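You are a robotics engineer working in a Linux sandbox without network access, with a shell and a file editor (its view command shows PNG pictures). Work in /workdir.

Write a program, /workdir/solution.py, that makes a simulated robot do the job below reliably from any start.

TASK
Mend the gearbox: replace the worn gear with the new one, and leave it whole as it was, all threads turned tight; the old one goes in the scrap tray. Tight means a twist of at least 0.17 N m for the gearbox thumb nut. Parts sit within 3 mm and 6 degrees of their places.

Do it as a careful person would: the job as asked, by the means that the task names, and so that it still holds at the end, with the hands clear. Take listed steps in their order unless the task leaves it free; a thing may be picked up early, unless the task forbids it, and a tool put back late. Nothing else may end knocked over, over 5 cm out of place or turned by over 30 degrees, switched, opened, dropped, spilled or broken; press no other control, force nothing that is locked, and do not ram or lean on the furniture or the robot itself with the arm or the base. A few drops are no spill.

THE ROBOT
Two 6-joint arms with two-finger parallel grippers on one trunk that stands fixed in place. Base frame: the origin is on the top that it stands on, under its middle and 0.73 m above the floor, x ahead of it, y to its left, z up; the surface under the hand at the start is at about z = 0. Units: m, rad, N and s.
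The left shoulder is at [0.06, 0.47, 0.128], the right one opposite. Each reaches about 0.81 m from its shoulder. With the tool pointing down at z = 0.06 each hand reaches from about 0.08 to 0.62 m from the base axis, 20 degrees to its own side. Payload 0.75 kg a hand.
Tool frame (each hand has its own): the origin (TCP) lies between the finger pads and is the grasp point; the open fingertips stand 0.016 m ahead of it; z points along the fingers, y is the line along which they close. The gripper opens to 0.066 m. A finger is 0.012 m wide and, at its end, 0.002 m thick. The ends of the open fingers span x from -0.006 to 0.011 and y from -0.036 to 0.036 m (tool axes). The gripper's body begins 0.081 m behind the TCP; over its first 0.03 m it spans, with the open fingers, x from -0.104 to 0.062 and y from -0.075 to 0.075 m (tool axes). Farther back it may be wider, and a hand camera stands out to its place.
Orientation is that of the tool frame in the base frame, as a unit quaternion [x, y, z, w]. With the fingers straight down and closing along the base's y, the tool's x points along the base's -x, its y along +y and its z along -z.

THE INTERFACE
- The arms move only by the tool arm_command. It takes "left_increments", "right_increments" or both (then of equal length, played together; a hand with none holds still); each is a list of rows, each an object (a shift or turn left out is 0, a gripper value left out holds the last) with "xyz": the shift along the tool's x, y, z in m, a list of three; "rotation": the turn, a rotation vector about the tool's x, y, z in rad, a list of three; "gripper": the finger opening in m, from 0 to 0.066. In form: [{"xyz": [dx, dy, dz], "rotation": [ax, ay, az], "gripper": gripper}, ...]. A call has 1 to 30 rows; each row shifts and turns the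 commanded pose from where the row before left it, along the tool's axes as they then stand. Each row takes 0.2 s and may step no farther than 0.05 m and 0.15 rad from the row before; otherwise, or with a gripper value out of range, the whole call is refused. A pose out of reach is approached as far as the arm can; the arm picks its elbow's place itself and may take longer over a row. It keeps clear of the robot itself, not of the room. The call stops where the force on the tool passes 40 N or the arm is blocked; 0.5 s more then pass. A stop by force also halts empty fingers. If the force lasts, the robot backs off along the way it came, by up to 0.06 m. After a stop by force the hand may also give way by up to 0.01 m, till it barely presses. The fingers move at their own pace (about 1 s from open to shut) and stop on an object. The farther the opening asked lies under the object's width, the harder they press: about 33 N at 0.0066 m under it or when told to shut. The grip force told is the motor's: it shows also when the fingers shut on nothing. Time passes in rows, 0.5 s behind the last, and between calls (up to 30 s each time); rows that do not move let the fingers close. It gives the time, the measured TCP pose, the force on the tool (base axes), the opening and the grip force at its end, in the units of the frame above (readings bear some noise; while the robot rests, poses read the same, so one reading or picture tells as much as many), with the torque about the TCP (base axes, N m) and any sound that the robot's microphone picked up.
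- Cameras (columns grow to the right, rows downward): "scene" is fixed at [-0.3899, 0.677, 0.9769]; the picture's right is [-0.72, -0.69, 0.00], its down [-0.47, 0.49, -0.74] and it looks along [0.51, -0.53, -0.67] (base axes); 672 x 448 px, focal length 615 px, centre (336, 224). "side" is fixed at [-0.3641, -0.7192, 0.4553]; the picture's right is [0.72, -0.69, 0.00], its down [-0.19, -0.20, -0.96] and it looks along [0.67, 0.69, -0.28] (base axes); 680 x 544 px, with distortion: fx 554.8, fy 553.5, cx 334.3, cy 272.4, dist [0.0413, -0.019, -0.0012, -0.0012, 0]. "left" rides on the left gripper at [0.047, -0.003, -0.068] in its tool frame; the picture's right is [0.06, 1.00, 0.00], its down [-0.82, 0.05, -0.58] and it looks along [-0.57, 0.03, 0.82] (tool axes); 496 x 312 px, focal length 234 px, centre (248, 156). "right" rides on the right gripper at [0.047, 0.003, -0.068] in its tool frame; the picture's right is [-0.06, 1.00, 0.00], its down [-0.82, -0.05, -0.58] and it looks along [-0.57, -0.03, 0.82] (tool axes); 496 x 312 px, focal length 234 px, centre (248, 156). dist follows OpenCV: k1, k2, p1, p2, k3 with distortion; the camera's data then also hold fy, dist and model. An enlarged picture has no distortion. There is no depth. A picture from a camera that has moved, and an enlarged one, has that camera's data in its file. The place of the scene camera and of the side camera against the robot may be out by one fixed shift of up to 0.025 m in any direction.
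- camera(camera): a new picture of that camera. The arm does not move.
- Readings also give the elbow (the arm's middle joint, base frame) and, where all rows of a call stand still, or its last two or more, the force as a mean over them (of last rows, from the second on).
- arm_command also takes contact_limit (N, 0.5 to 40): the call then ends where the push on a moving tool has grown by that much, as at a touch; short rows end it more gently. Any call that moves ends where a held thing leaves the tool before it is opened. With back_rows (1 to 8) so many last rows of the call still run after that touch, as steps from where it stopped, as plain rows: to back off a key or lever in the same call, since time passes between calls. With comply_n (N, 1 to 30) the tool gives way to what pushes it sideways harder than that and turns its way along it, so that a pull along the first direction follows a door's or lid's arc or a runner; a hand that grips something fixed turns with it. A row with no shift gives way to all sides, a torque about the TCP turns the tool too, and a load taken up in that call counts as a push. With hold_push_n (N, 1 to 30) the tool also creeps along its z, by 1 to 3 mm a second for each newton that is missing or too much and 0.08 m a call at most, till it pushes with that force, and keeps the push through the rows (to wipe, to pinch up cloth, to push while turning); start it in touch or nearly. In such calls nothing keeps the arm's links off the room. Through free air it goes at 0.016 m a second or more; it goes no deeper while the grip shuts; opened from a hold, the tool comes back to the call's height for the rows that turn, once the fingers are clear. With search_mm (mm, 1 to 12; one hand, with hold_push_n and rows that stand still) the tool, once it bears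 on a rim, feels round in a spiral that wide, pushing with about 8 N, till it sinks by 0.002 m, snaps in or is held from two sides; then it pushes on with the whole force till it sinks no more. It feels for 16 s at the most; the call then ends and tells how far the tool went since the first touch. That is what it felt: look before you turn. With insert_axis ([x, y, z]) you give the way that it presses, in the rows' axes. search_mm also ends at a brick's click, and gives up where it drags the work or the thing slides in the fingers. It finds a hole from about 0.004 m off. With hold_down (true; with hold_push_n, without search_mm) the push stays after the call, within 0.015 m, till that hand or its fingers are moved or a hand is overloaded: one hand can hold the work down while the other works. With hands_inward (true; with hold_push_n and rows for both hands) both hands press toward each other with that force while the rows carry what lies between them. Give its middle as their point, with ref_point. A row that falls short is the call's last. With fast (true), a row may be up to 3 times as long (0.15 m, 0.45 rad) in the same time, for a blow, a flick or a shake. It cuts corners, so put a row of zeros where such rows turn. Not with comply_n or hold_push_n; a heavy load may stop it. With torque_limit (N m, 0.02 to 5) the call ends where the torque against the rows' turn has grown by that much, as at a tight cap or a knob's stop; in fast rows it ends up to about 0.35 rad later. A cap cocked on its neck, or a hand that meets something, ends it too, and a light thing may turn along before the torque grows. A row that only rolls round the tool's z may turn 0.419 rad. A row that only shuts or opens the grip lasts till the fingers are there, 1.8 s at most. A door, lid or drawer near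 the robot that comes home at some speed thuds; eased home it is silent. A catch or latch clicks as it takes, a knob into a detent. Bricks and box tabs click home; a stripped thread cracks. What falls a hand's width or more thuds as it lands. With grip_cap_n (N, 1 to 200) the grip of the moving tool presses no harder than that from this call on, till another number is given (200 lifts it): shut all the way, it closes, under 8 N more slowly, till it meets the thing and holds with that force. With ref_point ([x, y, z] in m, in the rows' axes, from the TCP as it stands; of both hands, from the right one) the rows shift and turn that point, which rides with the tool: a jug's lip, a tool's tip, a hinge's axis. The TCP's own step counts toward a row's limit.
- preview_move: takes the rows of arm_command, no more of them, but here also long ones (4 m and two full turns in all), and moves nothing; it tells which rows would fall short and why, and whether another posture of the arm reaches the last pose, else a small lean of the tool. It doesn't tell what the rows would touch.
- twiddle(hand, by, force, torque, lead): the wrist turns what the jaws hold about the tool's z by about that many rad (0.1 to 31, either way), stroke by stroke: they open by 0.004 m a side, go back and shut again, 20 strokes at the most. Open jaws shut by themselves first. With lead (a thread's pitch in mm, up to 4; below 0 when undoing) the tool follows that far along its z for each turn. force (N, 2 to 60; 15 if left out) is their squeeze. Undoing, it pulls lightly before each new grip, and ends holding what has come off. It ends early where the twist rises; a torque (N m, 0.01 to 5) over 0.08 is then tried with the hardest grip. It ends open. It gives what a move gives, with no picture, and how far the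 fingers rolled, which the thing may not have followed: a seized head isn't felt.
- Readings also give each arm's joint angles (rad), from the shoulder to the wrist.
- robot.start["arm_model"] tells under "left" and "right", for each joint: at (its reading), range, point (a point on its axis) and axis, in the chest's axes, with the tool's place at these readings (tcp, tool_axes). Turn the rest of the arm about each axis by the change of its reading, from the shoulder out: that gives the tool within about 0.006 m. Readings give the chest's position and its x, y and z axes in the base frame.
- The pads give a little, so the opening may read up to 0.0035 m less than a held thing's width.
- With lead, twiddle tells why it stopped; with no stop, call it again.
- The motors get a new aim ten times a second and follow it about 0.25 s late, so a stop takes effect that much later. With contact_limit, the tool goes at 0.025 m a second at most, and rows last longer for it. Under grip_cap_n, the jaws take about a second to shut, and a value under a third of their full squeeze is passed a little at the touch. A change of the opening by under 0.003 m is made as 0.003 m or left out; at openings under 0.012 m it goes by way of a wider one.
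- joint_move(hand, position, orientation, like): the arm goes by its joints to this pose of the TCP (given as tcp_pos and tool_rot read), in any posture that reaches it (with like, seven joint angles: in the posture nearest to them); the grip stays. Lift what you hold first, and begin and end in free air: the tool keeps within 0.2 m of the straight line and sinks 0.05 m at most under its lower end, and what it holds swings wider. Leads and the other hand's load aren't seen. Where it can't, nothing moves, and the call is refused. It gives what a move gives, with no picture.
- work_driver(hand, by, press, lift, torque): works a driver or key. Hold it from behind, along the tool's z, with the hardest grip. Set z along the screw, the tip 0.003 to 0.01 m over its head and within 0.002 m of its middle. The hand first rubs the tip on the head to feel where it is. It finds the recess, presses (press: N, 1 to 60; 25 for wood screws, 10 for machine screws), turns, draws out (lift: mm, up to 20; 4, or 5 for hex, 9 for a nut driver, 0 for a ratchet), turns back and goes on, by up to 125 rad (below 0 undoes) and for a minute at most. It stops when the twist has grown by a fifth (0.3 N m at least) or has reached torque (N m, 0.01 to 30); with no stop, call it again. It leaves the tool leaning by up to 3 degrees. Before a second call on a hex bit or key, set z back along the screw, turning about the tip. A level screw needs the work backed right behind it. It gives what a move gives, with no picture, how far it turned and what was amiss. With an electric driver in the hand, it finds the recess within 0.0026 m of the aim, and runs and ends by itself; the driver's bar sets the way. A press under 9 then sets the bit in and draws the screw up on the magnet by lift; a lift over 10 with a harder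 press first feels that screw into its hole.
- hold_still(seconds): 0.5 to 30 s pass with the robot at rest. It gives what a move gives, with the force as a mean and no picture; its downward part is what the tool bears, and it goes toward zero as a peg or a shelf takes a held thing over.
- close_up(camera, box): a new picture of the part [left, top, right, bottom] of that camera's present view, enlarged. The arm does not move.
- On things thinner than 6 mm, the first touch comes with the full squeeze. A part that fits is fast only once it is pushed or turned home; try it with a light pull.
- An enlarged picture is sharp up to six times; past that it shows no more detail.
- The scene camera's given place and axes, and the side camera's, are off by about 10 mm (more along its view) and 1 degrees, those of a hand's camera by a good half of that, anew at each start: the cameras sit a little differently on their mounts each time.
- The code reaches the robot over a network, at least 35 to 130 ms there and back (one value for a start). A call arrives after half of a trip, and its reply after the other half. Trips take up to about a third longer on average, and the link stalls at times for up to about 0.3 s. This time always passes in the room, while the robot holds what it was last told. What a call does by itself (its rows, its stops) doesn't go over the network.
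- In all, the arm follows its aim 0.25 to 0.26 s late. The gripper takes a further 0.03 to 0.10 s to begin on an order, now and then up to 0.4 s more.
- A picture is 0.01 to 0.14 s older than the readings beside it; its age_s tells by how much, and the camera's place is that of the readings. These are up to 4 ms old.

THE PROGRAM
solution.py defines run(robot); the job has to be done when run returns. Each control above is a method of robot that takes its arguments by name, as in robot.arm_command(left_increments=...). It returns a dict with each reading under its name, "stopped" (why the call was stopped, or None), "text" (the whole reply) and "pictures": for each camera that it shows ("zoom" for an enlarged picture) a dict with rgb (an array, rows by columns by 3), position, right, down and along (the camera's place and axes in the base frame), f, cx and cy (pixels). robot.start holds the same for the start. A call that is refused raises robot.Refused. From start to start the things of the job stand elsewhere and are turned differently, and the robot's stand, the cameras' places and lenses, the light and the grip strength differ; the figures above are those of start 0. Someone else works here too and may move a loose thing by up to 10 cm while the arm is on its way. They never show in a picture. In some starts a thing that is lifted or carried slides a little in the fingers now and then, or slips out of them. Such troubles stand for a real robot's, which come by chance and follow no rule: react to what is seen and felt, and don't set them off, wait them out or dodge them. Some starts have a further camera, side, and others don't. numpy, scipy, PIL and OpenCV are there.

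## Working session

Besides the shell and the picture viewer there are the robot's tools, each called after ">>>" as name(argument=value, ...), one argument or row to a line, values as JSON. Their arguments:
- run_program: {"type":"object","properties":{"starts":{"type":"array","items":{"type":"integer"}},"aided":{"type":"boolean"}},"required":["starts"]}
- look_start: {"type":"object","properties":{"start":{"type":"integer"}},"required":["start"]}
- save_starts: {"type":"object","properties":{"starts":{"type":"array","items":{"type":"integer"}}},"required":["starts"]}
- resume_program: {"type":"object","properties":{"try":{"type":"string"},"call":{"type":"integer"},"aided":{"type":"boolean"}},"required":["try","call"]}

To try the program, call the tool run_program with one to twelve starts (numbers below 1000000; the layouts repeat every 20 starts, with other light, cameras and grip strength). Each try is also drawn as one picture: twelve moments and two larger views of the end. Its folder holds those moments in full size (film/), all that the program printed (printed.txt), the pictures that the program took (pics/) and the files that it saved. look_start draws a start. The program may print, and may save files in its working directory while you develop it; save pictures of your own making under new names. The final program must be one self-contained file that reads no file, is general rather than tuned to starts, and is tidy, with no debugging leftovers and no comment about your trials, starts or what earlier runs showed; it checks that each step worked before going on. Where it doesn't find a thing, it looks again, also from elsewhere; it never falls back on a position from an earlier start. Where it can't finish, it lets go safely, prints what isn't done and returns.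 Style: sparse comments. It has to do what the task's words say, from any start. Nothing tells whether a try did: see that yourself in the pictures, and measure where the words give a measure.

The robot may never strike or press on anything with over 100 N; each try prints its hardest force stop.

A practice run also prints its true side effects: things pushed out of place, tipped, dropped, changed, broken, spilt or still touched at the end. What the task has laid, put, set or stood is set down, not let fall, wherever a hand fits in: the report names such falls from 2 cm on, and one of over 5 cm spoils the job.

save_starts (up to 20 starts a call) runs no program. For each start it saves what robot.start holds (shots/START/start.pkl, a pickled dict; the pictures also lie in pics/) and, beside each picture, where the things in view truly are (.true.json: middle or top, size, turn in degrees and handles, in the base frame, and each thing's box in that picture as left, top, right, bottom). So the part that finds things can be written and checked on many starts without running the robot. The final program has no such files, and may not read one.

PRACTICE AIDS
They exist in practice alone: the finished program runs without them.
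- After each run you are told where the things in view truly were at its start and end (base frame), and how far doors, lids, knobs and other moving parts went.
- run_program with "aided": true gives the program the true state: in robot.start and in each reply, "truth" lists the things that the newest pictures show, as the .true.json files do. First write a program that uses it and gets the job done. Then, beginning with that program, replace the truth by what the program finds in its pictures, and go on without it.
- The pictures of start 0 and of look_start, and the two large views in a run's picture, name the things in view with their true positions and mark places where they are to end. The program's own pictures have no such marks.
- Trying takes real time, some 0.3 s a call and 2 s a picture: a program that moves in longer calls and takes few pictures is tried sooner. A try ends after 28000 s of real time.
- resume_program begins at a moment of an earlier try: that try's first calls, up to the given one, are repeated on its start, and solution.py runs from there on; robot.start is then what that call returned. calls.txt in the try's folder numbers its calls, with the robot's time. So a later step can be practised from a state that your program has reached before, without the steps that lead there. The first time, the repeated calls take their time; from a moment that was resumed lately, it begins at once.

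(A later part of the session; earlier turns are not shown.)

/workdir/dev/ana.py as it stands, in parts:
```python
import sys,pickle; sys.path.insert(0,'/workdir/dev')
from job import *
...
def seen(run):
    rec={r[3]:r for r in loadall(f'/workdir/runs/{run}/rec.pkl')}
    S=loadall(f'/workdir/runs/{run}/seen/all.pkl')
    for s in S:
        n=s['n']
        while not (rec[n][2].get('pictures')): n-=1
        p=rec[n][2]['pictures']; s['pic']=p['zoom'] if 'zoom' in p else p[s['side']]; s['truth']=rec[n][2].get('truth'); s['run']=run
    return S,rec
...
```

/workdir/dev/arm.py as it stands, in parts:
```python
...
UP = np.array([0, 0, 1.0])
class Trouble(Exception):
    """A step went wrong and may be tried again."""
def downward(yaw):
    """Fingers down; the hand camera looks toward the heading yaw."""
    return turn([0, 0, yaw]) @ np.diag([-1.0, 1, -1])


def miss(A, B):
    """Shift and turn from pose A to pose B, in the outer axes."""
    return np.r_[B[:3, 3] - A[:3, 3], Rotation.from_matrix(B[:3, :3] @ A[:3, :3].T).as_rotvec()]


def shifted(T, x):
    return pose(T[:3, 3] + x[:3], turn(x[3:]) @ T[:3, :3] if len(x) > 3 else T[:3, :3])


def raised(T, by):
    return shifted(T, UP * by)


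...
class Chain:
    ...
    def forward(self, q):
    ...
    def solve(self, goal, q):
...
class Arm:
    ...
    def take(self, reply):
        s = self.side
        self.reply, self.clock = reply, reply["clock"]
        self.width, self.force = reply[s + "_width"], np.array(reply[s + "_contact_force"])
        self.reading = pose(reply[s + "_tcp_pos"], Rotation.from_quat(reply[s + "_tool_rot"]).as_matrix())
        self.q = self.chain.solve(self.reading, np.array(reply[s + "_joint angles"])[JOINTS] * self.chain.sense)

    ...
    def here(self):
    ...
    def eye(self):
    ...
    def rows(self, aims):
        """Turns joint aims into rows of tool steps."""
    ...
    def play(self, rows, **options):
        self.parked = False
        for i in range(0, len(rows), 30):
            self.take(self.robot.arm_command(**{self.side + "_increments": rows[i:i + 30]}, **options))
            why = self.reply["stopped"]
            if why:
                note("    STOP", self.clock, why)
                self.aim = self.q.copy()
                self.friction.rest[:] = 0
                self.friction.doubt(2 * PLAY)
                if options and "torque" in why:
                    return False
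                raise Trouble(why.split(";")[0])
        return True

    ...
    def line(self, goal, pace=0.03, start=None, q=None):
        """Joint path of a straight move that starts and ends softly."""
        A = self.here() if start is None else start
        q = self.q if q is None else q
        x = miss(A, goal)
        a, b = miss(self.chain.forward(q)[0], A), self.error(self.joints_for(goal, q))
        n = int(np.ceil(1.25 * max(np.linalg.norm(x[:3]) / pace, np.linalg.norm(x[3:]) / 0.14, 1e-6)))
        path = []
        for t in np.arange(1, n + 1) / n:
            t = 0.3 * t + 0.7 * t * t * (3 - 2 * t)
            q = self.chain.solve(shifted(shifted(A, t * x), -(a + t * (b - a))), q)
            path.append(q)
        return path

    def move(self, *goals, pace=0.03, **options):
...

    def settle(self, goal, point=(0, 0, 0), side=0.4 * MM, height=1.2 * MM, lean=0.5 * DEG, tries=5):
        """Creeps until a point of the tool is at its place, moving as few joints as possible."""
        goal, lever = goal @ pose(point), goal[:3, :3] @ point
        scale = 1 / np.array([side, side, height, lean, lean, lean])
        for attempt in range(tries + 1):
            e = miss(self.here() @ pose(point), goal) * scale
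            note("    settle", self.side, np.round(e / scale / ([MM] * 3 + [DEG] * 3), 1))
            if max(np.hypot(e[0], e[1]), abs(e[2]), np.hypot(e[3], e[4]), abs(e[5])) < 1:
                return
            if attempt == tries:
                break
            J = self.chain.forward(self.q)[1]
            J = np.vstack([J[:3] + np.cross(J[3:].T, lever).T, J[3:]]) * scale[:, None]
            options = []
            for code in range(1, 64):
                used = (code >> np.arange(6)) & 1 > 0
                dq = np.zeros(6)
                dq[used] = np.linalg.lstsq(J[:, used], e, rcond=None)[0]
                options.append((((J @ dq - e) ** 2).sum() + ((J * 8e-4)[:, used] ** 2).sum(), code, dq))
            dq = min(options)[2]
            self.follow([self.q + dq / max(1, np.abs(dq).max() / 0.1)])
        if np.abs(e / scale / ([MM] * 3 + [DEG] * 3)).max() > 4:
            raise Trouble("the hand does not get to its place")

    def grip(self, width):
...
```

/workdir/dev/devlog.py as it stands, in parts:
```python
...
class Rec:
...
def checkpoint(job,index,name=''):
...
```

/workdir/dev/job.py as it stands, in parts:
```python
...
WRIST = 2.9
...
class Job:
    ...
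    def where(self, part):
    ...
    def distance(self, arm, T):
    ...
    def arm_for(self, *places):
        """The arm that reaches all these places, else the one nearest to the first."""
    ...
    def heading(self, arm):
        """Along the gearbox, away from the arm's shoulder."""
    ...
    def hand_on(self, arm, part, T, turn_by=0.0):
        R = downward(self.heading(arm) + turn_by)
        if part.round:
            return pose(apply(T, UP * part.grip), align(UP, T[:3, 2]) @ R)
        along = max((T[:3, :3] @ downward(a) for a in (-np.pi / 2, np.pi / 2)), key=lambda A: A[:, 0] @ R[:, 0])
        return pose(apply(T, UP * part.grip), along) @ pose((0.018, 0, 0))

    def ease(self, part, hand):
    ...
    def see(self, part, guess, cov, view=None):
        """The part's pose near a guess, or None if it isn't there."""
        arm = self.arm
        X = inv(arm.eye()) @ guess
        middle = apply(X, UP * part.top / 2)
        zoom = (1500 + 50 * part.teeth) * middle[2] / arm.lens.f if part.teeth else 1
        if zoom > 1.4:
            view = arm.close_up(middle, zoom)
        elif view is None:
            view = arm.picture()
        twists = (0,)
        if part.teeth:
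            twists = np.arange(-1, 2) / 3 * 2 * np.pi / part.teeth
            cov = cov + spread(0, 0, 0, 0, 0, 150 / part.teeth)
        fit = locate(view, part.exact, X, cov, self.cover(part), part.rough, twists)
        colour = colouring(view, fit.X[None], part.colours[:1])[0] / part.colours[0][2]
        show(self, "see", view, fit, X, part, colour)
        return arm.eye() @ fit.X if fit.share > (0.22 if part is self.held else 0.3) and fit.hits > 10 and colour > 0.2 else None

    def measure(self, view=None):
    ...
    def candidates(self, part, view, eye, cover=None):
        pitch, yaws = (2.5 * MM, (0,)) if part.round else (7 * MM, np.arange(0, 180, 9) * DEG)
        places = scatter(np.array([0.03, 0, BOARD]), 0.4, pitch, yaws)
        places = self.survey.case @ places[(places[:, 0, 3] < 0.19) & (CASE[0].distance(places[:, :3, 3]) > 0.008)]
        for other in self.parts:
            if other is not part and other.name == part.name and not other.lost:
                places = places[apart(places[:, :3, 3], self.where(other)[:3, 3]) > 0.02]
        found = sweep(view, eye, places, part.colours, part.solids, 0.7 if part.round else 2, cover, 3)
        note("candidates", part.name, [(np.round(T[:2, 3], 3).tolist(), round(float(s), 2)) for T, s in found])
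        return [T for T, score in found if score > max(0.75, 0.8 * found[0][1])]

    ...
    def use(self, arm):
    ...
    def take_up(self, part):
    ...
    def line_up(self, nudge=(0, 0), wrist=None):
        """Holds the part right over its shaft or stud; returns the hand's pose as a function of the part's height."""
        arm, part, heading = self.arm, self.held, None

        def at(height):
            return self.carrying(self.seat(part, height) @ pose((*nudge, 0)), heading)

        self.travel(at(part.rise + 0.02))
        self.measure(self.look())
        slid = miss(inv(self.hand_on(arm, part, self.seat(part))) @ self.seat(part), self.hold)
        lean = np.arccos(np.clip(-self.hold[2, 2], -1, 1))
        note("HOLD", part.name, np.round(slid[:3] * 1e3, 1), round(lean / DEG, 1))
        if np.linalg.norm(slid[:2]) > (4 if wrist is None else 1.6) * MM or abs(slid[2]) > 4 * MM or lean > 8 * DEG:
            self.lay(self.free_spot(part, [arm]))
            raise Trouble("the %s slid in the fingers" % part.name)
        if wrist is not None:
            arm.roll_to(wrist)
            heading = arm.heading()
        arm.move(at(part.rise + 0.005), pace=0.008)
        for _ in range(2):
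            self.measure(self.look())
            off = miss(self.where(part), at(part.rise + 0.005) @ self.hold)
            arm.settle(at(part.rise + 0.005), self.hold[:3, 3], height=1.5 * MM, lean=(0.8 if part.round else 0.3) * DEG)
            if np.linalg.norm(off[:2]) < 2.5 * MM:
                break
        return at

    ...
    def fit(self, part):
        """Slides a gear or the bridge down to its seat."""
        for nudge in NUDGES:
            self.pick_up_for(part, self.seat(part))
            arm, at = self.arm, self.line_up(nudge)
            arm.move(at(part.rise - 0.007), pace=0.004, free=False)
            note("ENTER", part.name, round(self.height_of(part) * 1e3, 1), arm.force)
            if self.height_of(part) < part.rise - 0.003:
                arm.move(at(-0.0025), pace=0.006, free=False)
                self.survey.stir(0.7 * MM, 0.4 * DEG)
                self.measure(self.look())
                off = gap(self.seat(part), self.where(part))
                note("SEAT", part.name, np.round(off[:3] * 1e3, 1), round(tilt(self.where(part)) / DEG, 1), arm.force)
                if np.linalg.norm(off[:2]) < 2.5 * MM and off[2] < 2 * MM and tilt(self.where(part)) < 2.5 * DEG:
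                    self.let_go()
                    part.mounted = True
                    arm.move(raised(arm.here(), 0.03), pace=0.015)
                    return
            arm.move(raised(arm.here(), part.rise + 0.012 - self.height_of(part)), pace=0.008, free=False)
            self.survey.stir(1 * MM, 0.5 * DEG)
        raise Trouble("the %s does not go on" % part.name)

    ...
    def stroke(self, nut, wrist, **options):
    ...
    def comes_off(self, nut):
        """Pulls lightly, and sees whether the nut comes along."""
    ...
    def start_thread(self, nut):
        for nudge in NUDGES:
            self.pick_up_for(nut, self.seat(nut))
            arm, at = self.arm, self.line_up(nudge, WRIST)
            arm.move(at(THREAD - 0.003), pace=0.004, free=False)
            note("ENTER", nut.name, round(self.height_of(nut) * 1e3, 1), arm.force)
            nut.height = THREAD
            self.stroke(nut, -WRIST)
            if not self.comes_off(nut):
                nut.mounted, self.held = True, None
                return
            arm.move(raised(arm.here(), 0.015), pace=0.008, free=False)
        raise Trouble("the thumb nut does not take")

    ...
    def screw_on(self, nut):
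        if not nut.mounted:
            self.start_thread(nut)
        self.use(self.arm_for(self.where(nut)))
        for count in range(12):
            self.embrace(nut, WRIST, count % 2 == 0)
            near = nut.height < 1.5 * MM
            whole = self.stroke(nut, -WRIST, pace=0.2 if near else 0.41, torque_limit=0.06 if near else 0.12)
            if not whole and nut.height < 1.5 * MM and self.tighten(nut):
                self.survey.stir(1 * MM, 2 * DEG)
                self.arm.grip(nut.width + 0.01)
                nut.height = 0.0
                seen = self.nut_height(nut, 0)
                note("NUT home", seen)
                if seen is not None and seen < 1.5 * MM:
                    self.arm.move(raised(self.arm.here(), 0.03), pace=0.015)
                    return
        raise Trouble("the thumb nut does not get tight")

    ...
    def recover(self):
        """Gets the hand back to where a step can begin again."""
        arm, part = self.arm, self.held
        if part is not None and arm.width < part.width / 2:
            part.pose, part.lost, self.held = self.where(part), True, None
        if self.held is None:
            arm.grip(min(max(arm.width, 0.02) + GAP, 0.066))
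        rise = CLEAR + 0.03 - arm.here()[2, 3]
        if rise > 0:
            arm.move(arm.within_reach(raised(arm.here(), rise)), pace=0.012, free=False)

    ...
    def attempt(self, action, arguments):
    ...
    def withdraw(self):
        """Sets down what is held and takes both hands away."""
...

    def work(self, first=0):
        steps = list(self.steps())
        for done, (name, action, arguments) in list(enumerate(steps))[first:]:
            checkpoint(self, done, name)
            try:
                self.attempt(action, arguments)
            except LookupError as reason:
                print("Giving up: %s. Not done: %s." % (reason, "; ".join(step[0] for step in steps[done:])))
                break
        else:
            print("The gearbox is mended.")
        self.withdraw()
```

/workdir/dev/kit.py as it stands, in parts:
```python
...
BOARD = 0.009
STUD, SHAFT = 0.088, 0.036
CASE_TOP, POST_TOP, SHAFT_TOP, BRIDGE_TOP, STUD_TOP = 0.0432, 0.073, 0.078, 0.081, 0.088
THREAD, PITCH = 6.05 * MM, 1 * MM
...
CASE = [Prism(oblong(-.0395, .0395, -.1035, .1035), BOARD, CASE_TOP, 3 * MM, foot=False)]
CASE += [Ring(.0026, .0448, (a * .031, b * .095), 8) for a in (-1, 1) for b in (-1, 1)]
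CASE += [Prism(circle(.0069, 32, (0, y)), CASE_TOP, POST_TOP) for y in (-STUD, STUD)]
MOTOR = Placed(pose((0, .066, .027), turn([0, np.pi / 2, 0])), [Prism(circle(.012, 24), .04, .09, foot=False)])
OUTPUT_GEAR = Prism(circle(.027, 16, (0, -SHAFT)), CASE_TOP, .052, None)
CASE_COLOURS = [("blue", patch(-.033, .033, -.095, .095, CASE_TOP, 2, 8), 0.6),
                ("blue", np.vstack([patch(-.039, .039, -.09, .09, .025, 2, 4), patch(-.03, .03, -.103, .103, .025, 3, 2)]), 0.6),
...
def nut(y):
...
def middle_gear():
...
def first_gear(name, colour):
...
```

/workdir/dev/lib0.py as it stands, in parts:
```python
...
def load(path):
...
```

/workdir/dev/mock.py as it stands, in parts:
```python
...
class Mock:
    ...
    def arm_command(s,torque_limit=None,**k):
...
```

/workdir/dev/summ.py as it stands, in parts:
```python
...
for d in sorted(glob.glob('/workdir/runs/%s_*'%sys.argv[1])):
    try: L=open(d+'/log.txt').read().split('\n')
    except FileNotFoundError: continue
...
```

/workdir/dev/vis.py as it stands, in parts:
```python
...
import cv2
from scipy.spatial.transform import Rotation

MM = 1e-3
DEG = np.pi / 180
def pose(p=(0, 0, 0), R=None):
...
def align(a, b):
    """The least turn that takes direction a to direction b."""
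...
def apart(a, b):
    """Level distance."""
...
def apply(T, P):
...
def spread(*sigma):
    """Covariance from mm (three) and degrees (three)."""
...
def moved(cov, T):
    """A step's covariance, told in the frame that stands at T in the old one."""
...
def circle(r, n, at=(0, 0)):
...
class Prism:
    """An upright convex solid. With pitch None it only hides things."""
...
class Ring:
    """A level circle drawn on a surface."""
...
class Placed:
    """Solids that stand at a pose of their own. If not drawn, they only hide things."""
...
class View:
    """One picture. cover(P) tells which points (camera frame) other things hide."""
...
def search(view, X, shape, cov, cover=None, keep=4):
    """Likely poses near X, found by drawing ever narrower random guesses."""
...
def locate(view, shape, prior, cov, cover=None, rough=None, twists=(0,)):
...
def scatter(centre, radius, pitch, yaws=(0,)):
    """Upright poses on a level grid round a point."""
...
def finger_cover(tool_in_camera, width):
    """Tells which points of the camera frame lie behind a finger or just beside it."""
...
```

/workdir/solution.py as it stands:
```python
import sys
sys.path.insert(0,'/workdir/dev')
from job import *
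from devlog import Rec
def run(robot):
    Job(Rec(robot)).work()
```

View /workdir/view/m.png

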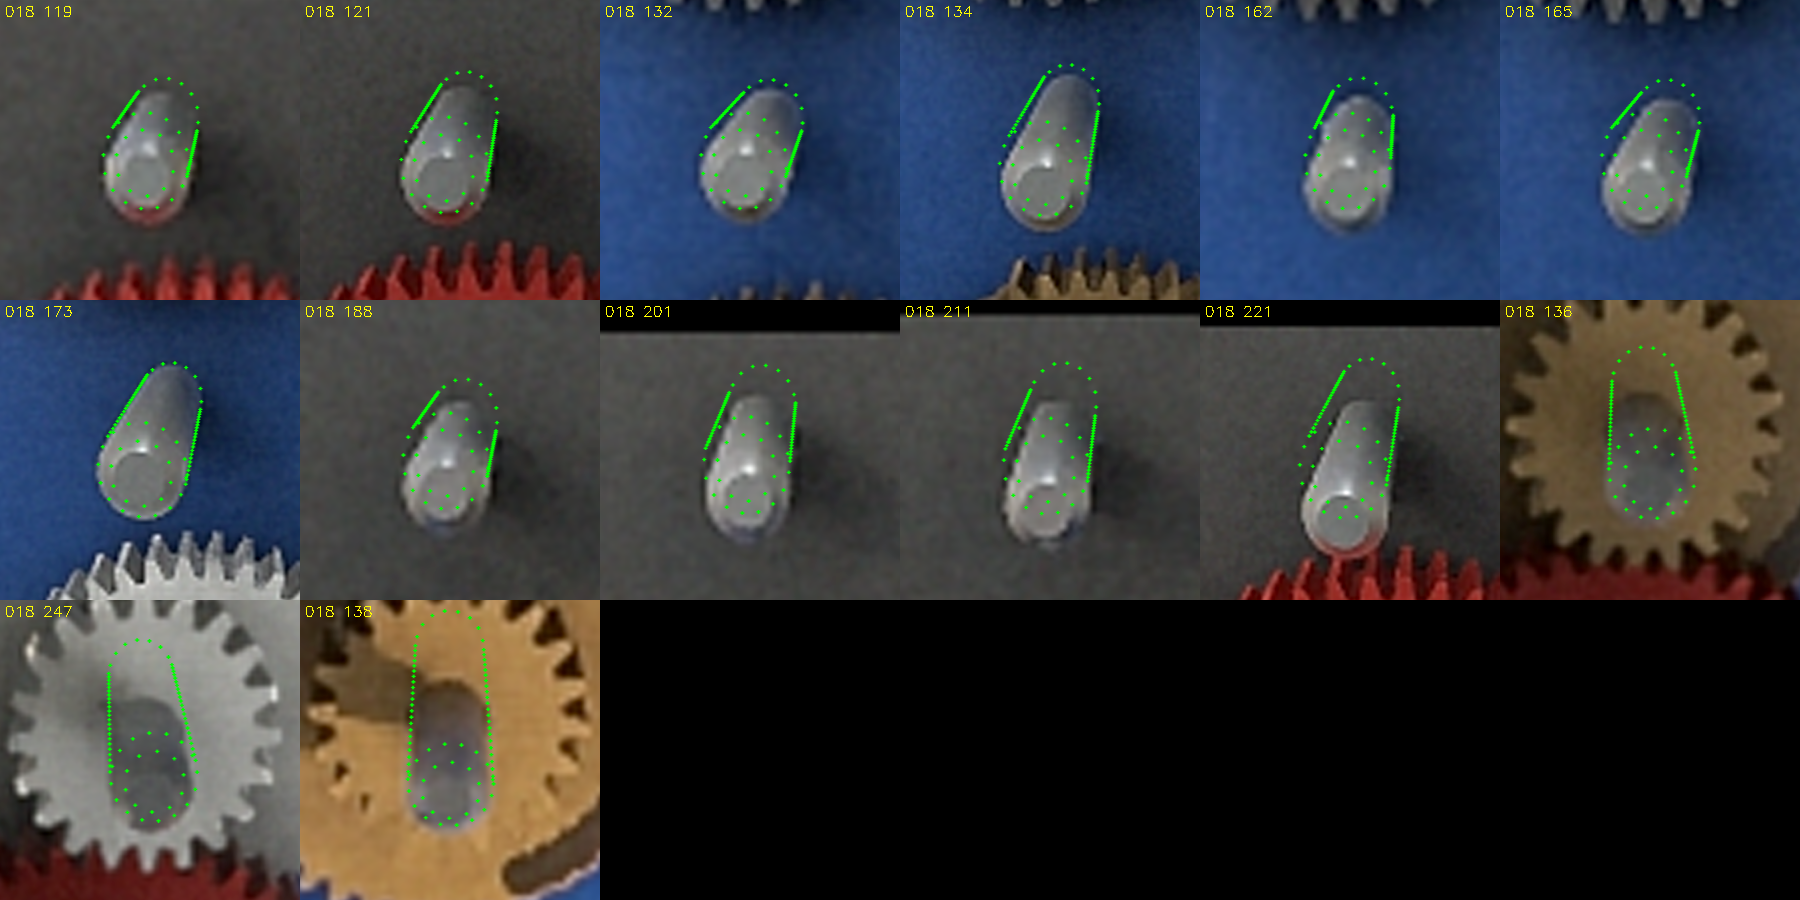

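```bash
cd /workdir; cat > /tmp/sh2.py <<'E'
import sys,glob; sys.path.insert(0,'/workdir/dev')
from ana import *
U=np.array([1e-3]*3+[np.pi/180]*3)
def shafts(r=.003,top=.077,ring=True): 
    return [Prism(circle(r,16,(0,y)),CASE_TOP,top,1.5*MM,foot=False) for y in(-SHAFT,0,SHAFT)]+[Ring(.002,.078,(0,y),10) for y in(-SHAFT,0,SHAFT) if ring]
res=[]
for d in sorted(glob.glob('/workdir/runs/018_*')):
    run=d.split('/')[-1]
    if '62' in run: continue
    S,rec=seen(run)
    L=open(d+'/log.txt').read().split('\n')
    for i,l in enumerate(L):
        if l.startswith('SEAT') and 'gear' in l:
            n=int(L[i-2].split()[1]); s=[x for x in S if x['n']==n and x['kind']=='look'][0]; p=S[[id(x) for x in S].index(id(s))+1]
            part=middle_gear() if 'middle' in l else first_gear('n','white'); v=View(s['pic'])
            base=CASE+[OUTPUT_GEAR,Placed(inv(s['X'])@p['X'],part.solids,False)]+([Placed(pose((0,SHAFT,CASE_TOP)),first_gear('n','white').solids,False)] if 'middle' in l else [])
            cov=moved(spread(1.5,1.5,1,.4,.4,.3),inv(s['mount'])@s['X']); row=[]
            for extra in([],shafts(),shafts(ring=False),shafts(top=.0765)):
                f=locate(v,base+extra,s['X'],cov,finger_cover(s['fingers'],s['width']))
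                row.append(np.r_[gap(f.X@part.seat,p['X'])[:3]*1e3,f.hits])
            res.append(row); print(run[-2:],part.name[0],*[np.round(r,1) for r in row])
R=np.array(res); print(R.mean(0)); print(R.std(0))
E
python3 /tmp/sh2.py
```

```text
60 n [ 0.2 -0.1  0.4 98.9] [  0.2  -0.1  -0.  166.2] [  0.2  -0.1   0.3 160.6] [  0.2  -0.1   0.1 160.2]
60 m [ 0.1 -0.8  0.  58.2] [  0.1   0.5  -0.1 108.3] [  0.1   0.1  -0.1 102. ] [  0.1   0.5  -0.2 106. ]
63 n [-0.2  1.6  0.1 81.8] [ -0.2  -0.3   0.5 147.2] [ -0.2  -0.3   0.5 142.9] [ -0.2  -0.4   0.4 144.4]
63 m [-0.1  1.6  1.1 88.6] [ -0.2  -0.4   1.2 143. ] [ -0.2  -0.4   1.2 137.9] [ -0.2  -0.5   1.1 140.5]
65 n [ 0.3  1.3  0.2 64.6] [  0.3  -0.4   0.6 100.8] [ 0.3 -0.4  0.6 99.2] [ 0.3 -0.4  0.6 97.2]
65 m [ 0.1  2.   0.1 67.9] [  0.1  -0.2   0.3 111.8] [  0.   -0.2   0.4 107.9] [  0.   -0.2   0.3 109.3]
66 n [ 0.1  0.6  0.5 74.6] [  0.1  -0.5   0.7 137.9] [  0.1  -0.5   0.7 136.3] [  0.1  -0.5   0.6 133.6]
66 m [ 0.3  2.3  0.1 79.2] [  0.3   0.2   0.4 138.7] [  0.3   0.1   0.5 134.7] [  0.3   0.1   0.5 140.5]
67 n [-0.1 -0.6  0.4 76.9] [ -0.1  -0.5   0.3 136.9] [ -0.1  -0.5   0.4 134.9] [ -0.1  -0.6   0.2 132.4]
67 m [ 0.2  2.  -0.  80.3] [  0.1  -0.3  -0.  138.5] [  0.1  -0.2   0.1 134.1] [  0.1  -0.5  -0.1 132.8]
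70 n [-0.3  0.4  0.8 78.4] [ -0.3   0.5   0.5 148.4] [ -0.3   0.4   0.7 146.6] [ -0.3   0.5   0.4 142.2]
70 m [ 0.3  1.2  0.2 67.4] [  0.4   0.2  -0.1 118.7] [  0.4  -0.1   0.  111.6] [  0.4   0.1  -0.2 115.4]
71 n [ 0.  -2.1  0.4 75.3] [  0.1  -0.5   0.2 141.5] [  0.1  -0.3   0.2 142.5] [  0.1  -0.6   0.1 136.8]
71 m [ 0.3 -0.2  0.2 80.4] [  0.3  -0.2   0.  144.3] [  0.3  -0.1   0.1 141.6] [  0.3  -0.4   0.  138.9]
72 n [ 0.2  0.8  0.3 79. ] [  0.1  -0.6   0.5 138.5] [  0.1  -0.6   0.6 135.5] [  0.1  -0.7   0.5 133.7]
72 m [-0.1  2.6  0.2 84.5] [ -0.2  -0.1   0.5 145.4] [ -0.2  -0.2   0.5 139.5] [ -0.2  -0.2   0.5 144.6]
75 n [-0.1  0.2  0.2 74.6] [ -0.    0.3  -0.3 121.7] [ -0.    0.2   0.2 122.4] [ -0.    0.2  -0.3 117.1]
75 m [-0.1  0.7  0.2 84.2] [ -0.1  -0.4   0.2 153.4] [ -0.1  -0.4   0.3 147.1] [ -0.2  -0.5   0.1 149.9]
76 n [ 0.2  1.4  0.5 77.6] [  0.1   0.2   0.7 147.4] [  0.1   0.2   0.7 143.7] [  0.1   0.2   0.7 143.3]
76 m [-0.1  1.7  0.3 82.5] [ -0.2   0.2   0.3 150.1] [ -0.2   0.2   0.5 142.3] [ -0.2   0.2   0.3 150.4]
79 n [ 0.2  0.8  0.4 48.5] [  0.2   1.1   0.4 127.8] [  0.2   2.3   0.6 115.5] [  0.2   1.2   0.3 126.4]
79 m [ 0.5 -1.1  0.3 63.4] [  0.4  -0.2   0.2 100.6] [ 0.4 -0.2  0.3 99.9] [  0.4  -0.2   0.4 101.3]
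[[  0.0841   0.741    0.3053  75.7717]
 [  0.0617  -0.0684   0.3052 134.8637]
 [  0.0605  -0.0385   0.4216 130.8558]
 [  0.0553  -0.1213   0.2906 131.6795]]
[[ 0.197   1.1761  0.2374 10.5991]
 [ 0.2082  0.3998  0.3274 17.1514]
 [ 0.2125  0.5692  0.2821 16.9179]
 [ 0.2099  0.4569  0.3209 16.6376]]
```

```bash
cd /workdir; cp -r dev /tmp/dev_018; python3 - <<'E'
import re
def sub(f,a,b):
    s=open(f).read(); assert s.count(a)==1,(f,a,s.count(a)); open(f,'w').write(s.replace(a,b))
K,J,A='dev/kit.py','dev/job.py','dev/arm.py'
sub(K,'''for y in (-STUD, STUD)]
MOTOR''','''for y in (-STUD, STUD)]
CASE += [Prism(circle(.003, 16, (0, y)), CASE_TOP, .077, 1.5 * MM, foot=False) for y in (-SHAFT, 0, SHAFT)]
CASE += [Ring(.002, SHAFT_TOP, (0, y), 10) for y in (-SHAFT, 0, SHAFT)]
MOTOR''')
# settle: tolerance widens with each try
sub(A,'''side=0.4 * MM, height=1.2 * MM, lean=0.5 * DEG, tries=5):''','''side=0.4 * MM, height=1.2 * MM, lean=0.5 * DEG):''')
sub(A,'''        for attempt in range(tries + 1):''','''        for attempt in range(14):''')
sub(A,'''abs(e[5])) < 1:
                return
            if attempt == tries:
                break
''','''abs(e[5])) < 1 + 0.02 * attempt ** 2:
                return
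''')
sub(A,'''        if np.abs(e / scale / ([MM] * 3 + [DEG] * 3)).max() > 4:
            raise Trouble("the hand does not get to its place")''','''        raise Trouble("the hand does not get to its place")''')
sub(A,'''            q = self.chain.solve(shifted(shifted(A, t * x), -(a + t * (b - a))), q)
            path.append(q)
''','''            T = shifted(shifted(A, t * x), -(a + t * (b - a)))
            last, q = q, self.chain.solve(T, q)
            if np.abs(miss(self.chain.forward(q)[0], T)).max() > 0.01 or np.abs(q - last).max() > 0.5:
                raise Trouble("the arm can't go that way")
            path.append(q)
''')
sub(J,'''        R = downward(self.heading(arm) + turn_by)
        if part.round:
            return pose(apply(T, UP * part.grip), align(UP, T[:3, 2]) @ R)
        along = max((T[:3, :3] @ downward(a) for a in (-np.pi / 2, np.pi / 2)), key=lambda A: A[:, 0] @ R[:, 0])
        return pose(apply(T, UP * part.grip), along) @ pose((0.018, 0, 0))
''','''        if part.round:
            return pose(apply(T, UP * part.grip), align(UP, T[:3, 2]) @ downward(self.heading(arm) + turn_by))
        along = T[:3, :3] @ self.survey.case[:3, :3].T @ downward(self.heading(arm))
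        return pose(apply(T, UP * part.grip), along) @ pose((0.018, 0, 0))
''')
sub(J,'''np.arange(0, 180, 9) * DEG)
        places = scatter(np.array([0.03, 0, BOARD]), 0.4, pitch, yaws)
        places = self.survey.case @ places[(places[:, 0, 3] < 0.19) & (CASE[0].distance(places[:, :3, 3]) > 0.008)]
''','''np.arange(-90, 90, 9) * DEG)
        places = scatter(np.array([0.03, 0, BOARD]), 0.4, pitch, yaws)
        places = self.survey.case @ places[(places[:, 0, 3] < 0.19) & (CASE[0].distance(places[:, :3, 3]) > 0.008)]
        at = places[:, :3, 3]
        nearest = np.minimum(*(apart(at, arm.shoulder) for arm in self.arms))
        places = places[(at[:, 0] > 0.04) & (nearest > 0.13) & (nearest < 0.62) & (apart(at, eye[:3, 3]) < 1.3 * eye[2, 3])]
''')
sub(J,'''        return arm.eye() @ fit.X if fit.share > (0.22 if part is self.held else 0.3) and fit.hits > 10 and colour > 0.2 else None
''','''        facing = -fit.X[:3, 2] @ fit.X[:3, 3] / np.linalg.norm(fit.X[:3, 3])
        good = fit.share > (0.22 if part is self.held else 0.3) and fit.hits > 10 and colour > 0.2 and facing > 0.35
        return arm.eye() @ fit.X if good else None
''')
sub(J,'''self.hold[:3, 3], height=1.5 * MM, lean''','''self.hold[:3, 3], height=2 * MM, lean''')
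sub(J,'''arm.move(at(part.rise - 0.007), pace=0.004, free=False)''','''arm.move(at(part.rise - 0.007), pace=0.003, free=False)''')
sub(J,'''            nut.height = THREAD
            self.stroke(nut, -WRIST)
            if not self.comes_off(nut):
                nut.mounted, self.held = True, None
                return
            arm.move(raised(arm.here(), 0.015), pace=0.008, free=False)
''','''            nut.mounted, nut.height, self.held = True, THREAD, None
            self.stroke(nut, -WRIST)
            if not self.comes_off(nut):
                return
            self.take_up(nut)
''')
sub(J,'''        if not nut.mounted:
            self.start_thread(nut)
        self.use(self.arm_for(self.where(nut)))
''','''        if nut.mounted:
            self.use(self.arm_for(self.where(nut)))
        else:
            self.start_thread(nut)
''')
sub(J,'''        if part is not None and arm.width < part.width / 2:
            part.pose, part.lost, self.held = self.where(part), True, None
''','''        if part is not None:
            arm.grip(0)
            if arm.width < part.width / 2:
                part.pose, part.lost, self.held = self.where(part), True, None
''')
E
python3 dev/mock.py 2>&1 | cut -c1-250
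```

```text
The gearbox is mended.
0 t 562 calls 229 pics 104 far 0.536 room (np.float64(0.0152), 98, array([0.265, 0.145, 0.024])) short [] l:thumb(90,110) r:thumb(0,-149) l:bridge(150,110) l:middle(90,10) l:worn(0,178) r:new(90,-59)
The gearbox is mended.
1 t 549 calls 221 pics 100 far 0.518 room (np.float64(0.0211), 191, array([ 0.275, -0.165,  0.024])) short [] l:thumb(110,120) r:thumb(50,-149) r:bridge(110,-79) r:middle(-29,-159) l:worn(0,178)
The gearbox is mended.
2 t 534 calls 222 pics 99 far 0.545 room (np.float64(0.0104), 240, array([0.175, 0.063, 0.035])) short [] r:thumb(40,-149) r:thumb(160,-199) r:bridge(100,-79) r:middle(150,60) r:worn(0,178)
The gearbox is mended.
3 t 552 calls 224 pics 100 far 0.518 room (np.float64(0.0179), 448, array([ 0.135, -0.155,  0.025])) short [] l:thumb(110,120) r:thumb(-89,-139) r:bridge(100,-79) r:middle(-9,-159) l:worn(0,178)
The gearbox is mended.
4 t 564 calls 230 pics 104 far 0.536 room (np.float64(0.0153), 99, array([0.265, 0.145, 0.024])) short [] l:thumb(90,110) r:thumb(0,-149) l:bridge(150,110) l:middle(80,10) l:worn(0,178) r:new(90,-59)
The gearbox is mended.
5 t 552 calls 224 pics 100 far 0.506 room (np.float64(0.016), 190, array([ 0.255, -0.155,  0.024])) short [] l:thumb(110,140) r:thumb(80,-139) r:bridge(140,0) r:middle(0,-159) l:worn(0,178)
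The gearbox is mended.
6 t 566 calls 230 pics 104 far 0.530 room (np.float64(0.0209), 207, array([ 0.425, -0.163,  0.019])) short [] l:thumb(110,160) r:thumb(40,-149) r:bridge(100,-79) r:middle(-39,-159) r:worn(-159,40) l:worn(0,178)
The gearbox is mended.
7 t 520 calls 214 pics 99 far 0.545 room (np.float64(0.0104), 235, array([0.175, 0.063, 0.036])) short [] r:thumb(90,20) r:thumb(90,-89) r:bridge(150,-19) r:middle(50,-159) r:worn(0,178)
The gearbox is mended.
8 t 553 calls 226 pics 100 far 0.526 room (np.float64(0.0161), 190, array([ 0.145, -0.205,  0.024])) short [] l:thumb(110,140) r:thumb(-79,-139) r:bridge(140,0) r:middle(0,-159) l:worn(0,178)
The gearbox is mended.
9 t 555 calls 227 pics 100 far 0.526 room (np.float64(0.0163), 190, array([ 0.145, -0.205,  0.024])) short [] l:thumb(110,140) r:thumb(-79,-139) r:bridge(140,0) r:middle(0,-159) l:worn(0,178)
The gearbox is mended.
10 t 570 calls 233 pics 104 far 0.536 room (np.float64(0.0153), 101, array([0.235, 0.125, 0.024])) short [] l:thumb(-89,90) r:thumb(0,-149) l:bridge(140,90) l:middle(-159,0) l:worn(0,178) r:new(-159,-89)
The gearbox is mended.
11 t 520 calls 218 pics 99 far 0.529 room (np.float64(0.0103), 234, array([0.275, 0.013, 0.036])) short [] r:thumb(-89,90) r:thumb(80,-139) r:bridge(140,30) r:middle(0,-159) r:worn(0,178)
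The gearbox is mended.
12 t 547 calls 221 pics 100 far 0.536 room (np.float64(0.0175), 188, array([ 0.185, -0.155,  0.024])) short [] l:thumb(110,120) r:thumb(-89,-139) r:bridge(140,-39) r:middle(-9,-159) l:worn(0,178)
The gearbox is mended.
13 t 552 calls 221 pics 100 far 0.520 room (np.float64(0.0159), 193, array([ 0.255, -0.205,  0.024])) short [] l:thumb(110,190) r:thumb(80,-139) r:bridge(150,60) r:middle(0,-159) l:worn(0,178)
The gearbox is mended.
14 t 524 calls 216 pics 99 far 0.545 room (np.float64(0.0105), 240, array([0.175, 0.063, 0.036])) short [] r:thumb(90,20) r:thumb(90,-89) r:bridge(150,-19) r:middle(50,-159) r:worn(0,178)
The gearbox is mended.
15 t 577 calls 233 pics 104 far 0.535 room (np.float64(0.0166), 188, array([ 0.325, -0.165,  0.024])) short [] l:thumb(110,120) r:thumb(0,-149) r:bridge(-89,0) r:middle(100,-69) l:worn(0,178) r:new(-159,-39)
The gearbox is mended.
16 t 557 calls 227 pics 100 far 0.504 room (np.float64(0.0207), 193, array([ 0.335, -0.215,  0.024])) short [] l:thumb(110,120) r:thumb(160,-199) r:bridge(100,-79) r:middle(0,-159) l:worn(0,178)
The gearbox is mended.
17 t 571 calls 234 pics 104 far 0.530 room (np.float64(0.0178), 189, array([ 0.385, -0.265,  0.024])) short [] l:thumb(110,160) r:thumb(60,-199) r:bridge(110,-79) r:middle(-69,-159) r:worn(-159,40) l:worn(0,178)
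The gearbox is mended.
18 t 552 calls 223 pics 100 far 0.526 room (np.float64(0.0207), 192, array([ 0.385, -0.265,  0.024])) short [] l:thumb(110,120) r:thumb(160,-199) r:bridge(100,-79) r:middle(-19,-159) l:worn(0,178)
The gearbox is mended.
19 t 570 calls 235 pics 104 far 0.533 room (np.float64(0.0119), 274, array([ 0.195, -0.045,  0.031])) short [] l:thumb(-89,90) r:thumb(0,-149) l:bridge(150,30) l:middle(110,180) l:worn(0,178) r:new(-79,-79)
```

```bash
cd /workdir; python3 - <<'E'
import json,glob,numpy as np
for n in range(20):
    T={}
    for f in glob.glob(f'shots/{n}/pics/*.true.json'):
        for o in json.load(open(f))['things']: T[o['name']]=o
    g=np.array(T['bearing bridge']['centre'])*[1,1,0]
    print(n,g[:2],[(k,np.round((np.array(o.get('centre',o.get('top',[0,0,0])))-g)*1e3).astype(int).tolist(),o.get('size')) for k,o in T.items() if not any(w in k for w in('gear','nut','bridge','tray','board','leaflet','sheet'))])
print(T.keys())
E
python3 dev/mos.py view/m.png 3 660 shots/6/pics/000_scene.png shots/10/pics/000_scene.png shots/15/pics/000_scene.png shots/17/pics/000_scene.png shots/19/pics/000_scene.png shots/2/pics/000_scene.png
```

```text
0 [0.175 0.035] [('scrap', [0, 178, 13], [0.079, 0.104]), ('dust cloth', [176, 389, 1], None)]
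1 [ 0.225 -0.015] [('scrap', [0, 178, 13], [0.079, 0.104]), ('dust cloth', [176, 389, 1], None)]
2 [ 0.175 -0.115] [('scrap', [0, 178, 13], [0.079, 0.104]), ('dust cloth', [176, 389, 1], None)]
3 [ 0.225 -0.015] [('scrap', [0, 178, 13], [0.079, 0.104]), ('dust cloth', [176, 389, 1], None)]
4 [0.175 0.035] [('scrap', [0, 178, 13], [0.079, 0.104]), ('dust cloth', [176, 389, 1], None)]
5 [ 0.175 -0.015] [('scrap', [0, 178, 13], [0.079, 0.104]), ('dust cloth', [176, 389, 1], None)]
6 [ 0.325 -0.065] [('scrap', [0, 178, 13], [0.079, 0.104]), ('dust cloth', [176, 389, 1], None)]
7 [ 0.175 -0.115] [('scrap', [0, 178, 13], [0.079, 0.104]), ('dust cloth', [176, 389, 1], None)]
8 [ 0.225 -0.065] [('scrap', [0, 178, 13], [0.079, 0.104]), ('dust cloth', [176, 389, 1], None)]
9 [ 0.225 -0.065] [('scrap', [0, 178, 13], [0.079, 0.104]), ('dust cloth', [176, 389, 1], None)]
10 [0.325 0.035] [('scrap', [0, 178, 13], [0.079, 0.104]), ('dust cloth', [176, 389, 1], None)]
11 [ 0.275 -0.165] [('scrap', [0, 178, 13], [0.079, 0.104]), ('dust cloth', [176, 389, 1], None)]
12 [ 0.275 -0.015] [('scrap', [0, 178, 13], [0.079, 0.104]), ('dust cloth', [176, 389, 1], None)]
13 [ 0.175 -0.065] [('scrap', [0, 178, 13], [0.079, 0.104]), ('dust cloth', [176, 389, 1], None)]
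14 [ 0.175 -0.115] [('scrap', [0, 178, 13], [0.079, 0.104]), ('dust cloth', [176, 389, 1], None)]
15 [ 0.325 -0.015] [('scrap', [0, 178, 13], [0.079, 0.104]), ('dust cloth', [176, 389, 1], None)]
16 [ 0.175 -0.015] [('scrap', [0, 178, 13], [0.079, 0.104]), ('dust cloth', [176, 389, 1], None)]
17 [ 0.325 -0.065] [('scrap', [0, 178, 13], [0.079, 0.104]), ('dust cloth', [176, 389, 1], None)]
18 [ 0.225 -0.065] [('scrap', [0, 178, 13], [0.079, 0.104]), ('dust cloth', [176, 389, 1], None)]
19 [0.275 0.035] [('scrap', [0, 178, 13], [0.079, 0.104]), ('dust cloth', [176, 389, 1], None)]
dict_keys(['output gear', 'new gear', 'middle gear', 'bearing bridge', 'gearbox thumb nut', 'worn gear', 'scrap', 'scrap tray', 'gearbox case', 'gearbox board', 'dust cloth', 'gearbox leaflet'])
```

View /workdir/view/m.png

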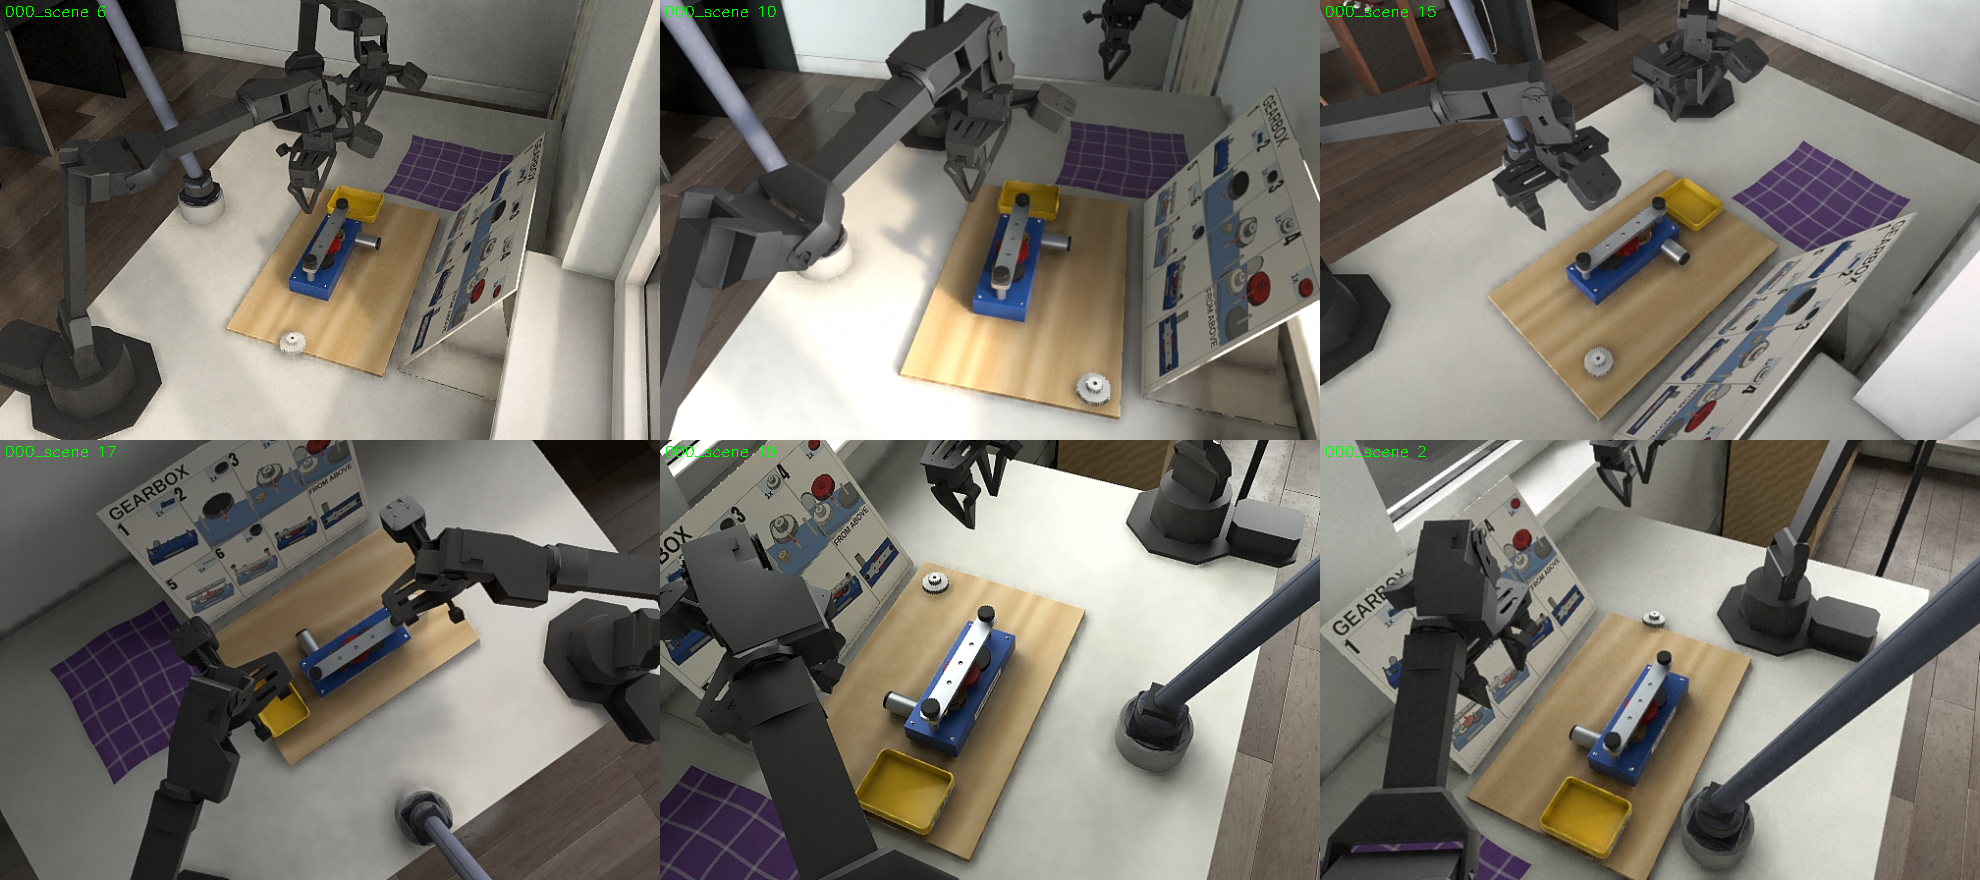

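```bash
cd /workdir; cat > dev/build.py <<'E'
"""python3 dev/build.py final|dev"""
import sys,re,ast
if sys.argv[1]=='dev':
    open('/workdir/solution.py','w').write("import sys\nsys.path.insert(0,'/workdir/dev')\nfrom job import *\nimport job\nfrom devlog import Rec\ndef run(robot):\n    job.run(Rec(robot))\n"); sys.exit()
HEAD='''"""Mends the gearbox: nuts, bridge and middle gear off, worn gear to the tray, new gear on, all back and tight.

Things are found by fitting models of their edges to the hand cameras' pictures. The gearbox itself serves as
the reference against which each arm's readings are corrected.
"""
import cv2
import numpy as np
from scipy.linalg import block_diag
from scipy.spatial.transform import Rotation
'''
TITLES={'vis':'Geometry and vision','kit':'The things of the job','arm':'The arms','job':'The job'}
out=HEAD
for m,title in TITLES.items():
    s=open(f'/workdir/dev/{m}.py').read().split('#<\n',1)[1]
    L=[l for l in s.split('\n') if not re.match(r'\s*(note|show|checkpoint)\(',l)]
    out+='\n\n# ---- '+title+'\n\n'+'\n'.join(L).strip('\n')+'\n'
tree=ast.parse(out)
assert not re.search(r'\b(note|show|checkpoint|devlog|open)\(',out)
for f in ast.walk(tree):
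    if isinstance(f,ast.FunctionDef):
        st={n.id for n in ast.walk(f) if isinstance(n,ast.Name) and isinstance(n.ctx,ast.Store)}|{a.arg for a in f.args.args}
        ld={n.id for n in ast.walk(f) if isinstance(n,ast.Name) and isinstance(n.ctx,ast.Load)}
        if st-ld-{'_','self'}: print('unused in',f.name,st-ld-{'_','self'})
names=[n.name for n in ast.walk(tree) if isinstance(n,(ast.FunctionDef,ast.ClassDef))]+[t.id for n in tree.body if isinstance(n,ast.Assign) for x in n.targets for t in ast.walk(x) if isinstance(t,ast.Name)]
print('never used:',[n for n in set(names) if len(re.findall(r'\b%s\b'%n,out))<2])
print('long lines:',[i+1 for i,l in enumerate(out.split('\n')) if len(l)>130], 'lines',out.count('\n'))
open(sys.argv[2] if len(sys.argv)>2 else '/workdir/solution.py','w').write(out)
E
python3 - <<'E'
def sub(f,a,b):
    s=open(f).read(); assert s.count(a)==1,(f,a,s.count(a)); open(f,'w').write(s.replace(a,b))
V,J,A='dev/vis.py','dev/job.py','dev/arm.py'
sub(V,"import Rotation\n\nMM","import Rotation\n#<\nMM")
s=open(J).read(); i=s.index('    def work(self, first=0):')
s=s[:i]+'''    def work(self):
        steps = list(self.steps())
        for done, (name, action, arguments) in enumerate(steps):
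            checkpoint(self, done, name)
            try:
                self.attempt(action, arguments)
            except LookupError as reason:
                print("Giving up at '%s': %s." % (name, reason))
                print("Not done: %s." % "; ".join(each[0] for each in steps[done:]))
                return
        print("The gearbox is mended.")


def run(robot):
    job = Job(robot)
    try:
        job.work()
    finally:
        job.withdraw()
'''
open(J,'w').write(s)
sub(A,'''            self.take(self.robot.arm_command(**{self.side + "_increments": rows[i:i + 30]}, **options))
            why = self.reply["stopped"]
''','''            try:
                self.take(self.robot.arm_command(**{self.side + "_increments": rows[i:i + 30]}, **options))
            except self.robot.Refused as refusal:
                self.aim = self.q + self.friction.rest
                raise Trouble(str(refusal))
            why = self.reply["stopped"]
''')
E
python3 dev/build.py final /tmp/final.py; python3 dev/build.py dev; cat solution.py; python3 dev/mock.py 3 | cut -c1-200
```

```text
unused in search {'uv'}
unused in edges {'eye'}
unused in hides {'margin', 'eye'}
never used: ['rays']
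long lines: [513] lines 1481
import sys
sys.path.insert(0,'/workdir/dev')
from job import *
import job
from devlog import Rec
def run(robot):
    job.run(Rec(robot))
The gearbox is mended.
3 t 549 calls 223 pics 100 far 0.518 room (np.float64(0.0179), 448, array([ 0.135, -0.155,  0.025])) short [] l:thumb(110,120) r:thumb(-89,-139) r:bridge(100,-79) r:middle(-9,-159) l:worn(0,178)
```

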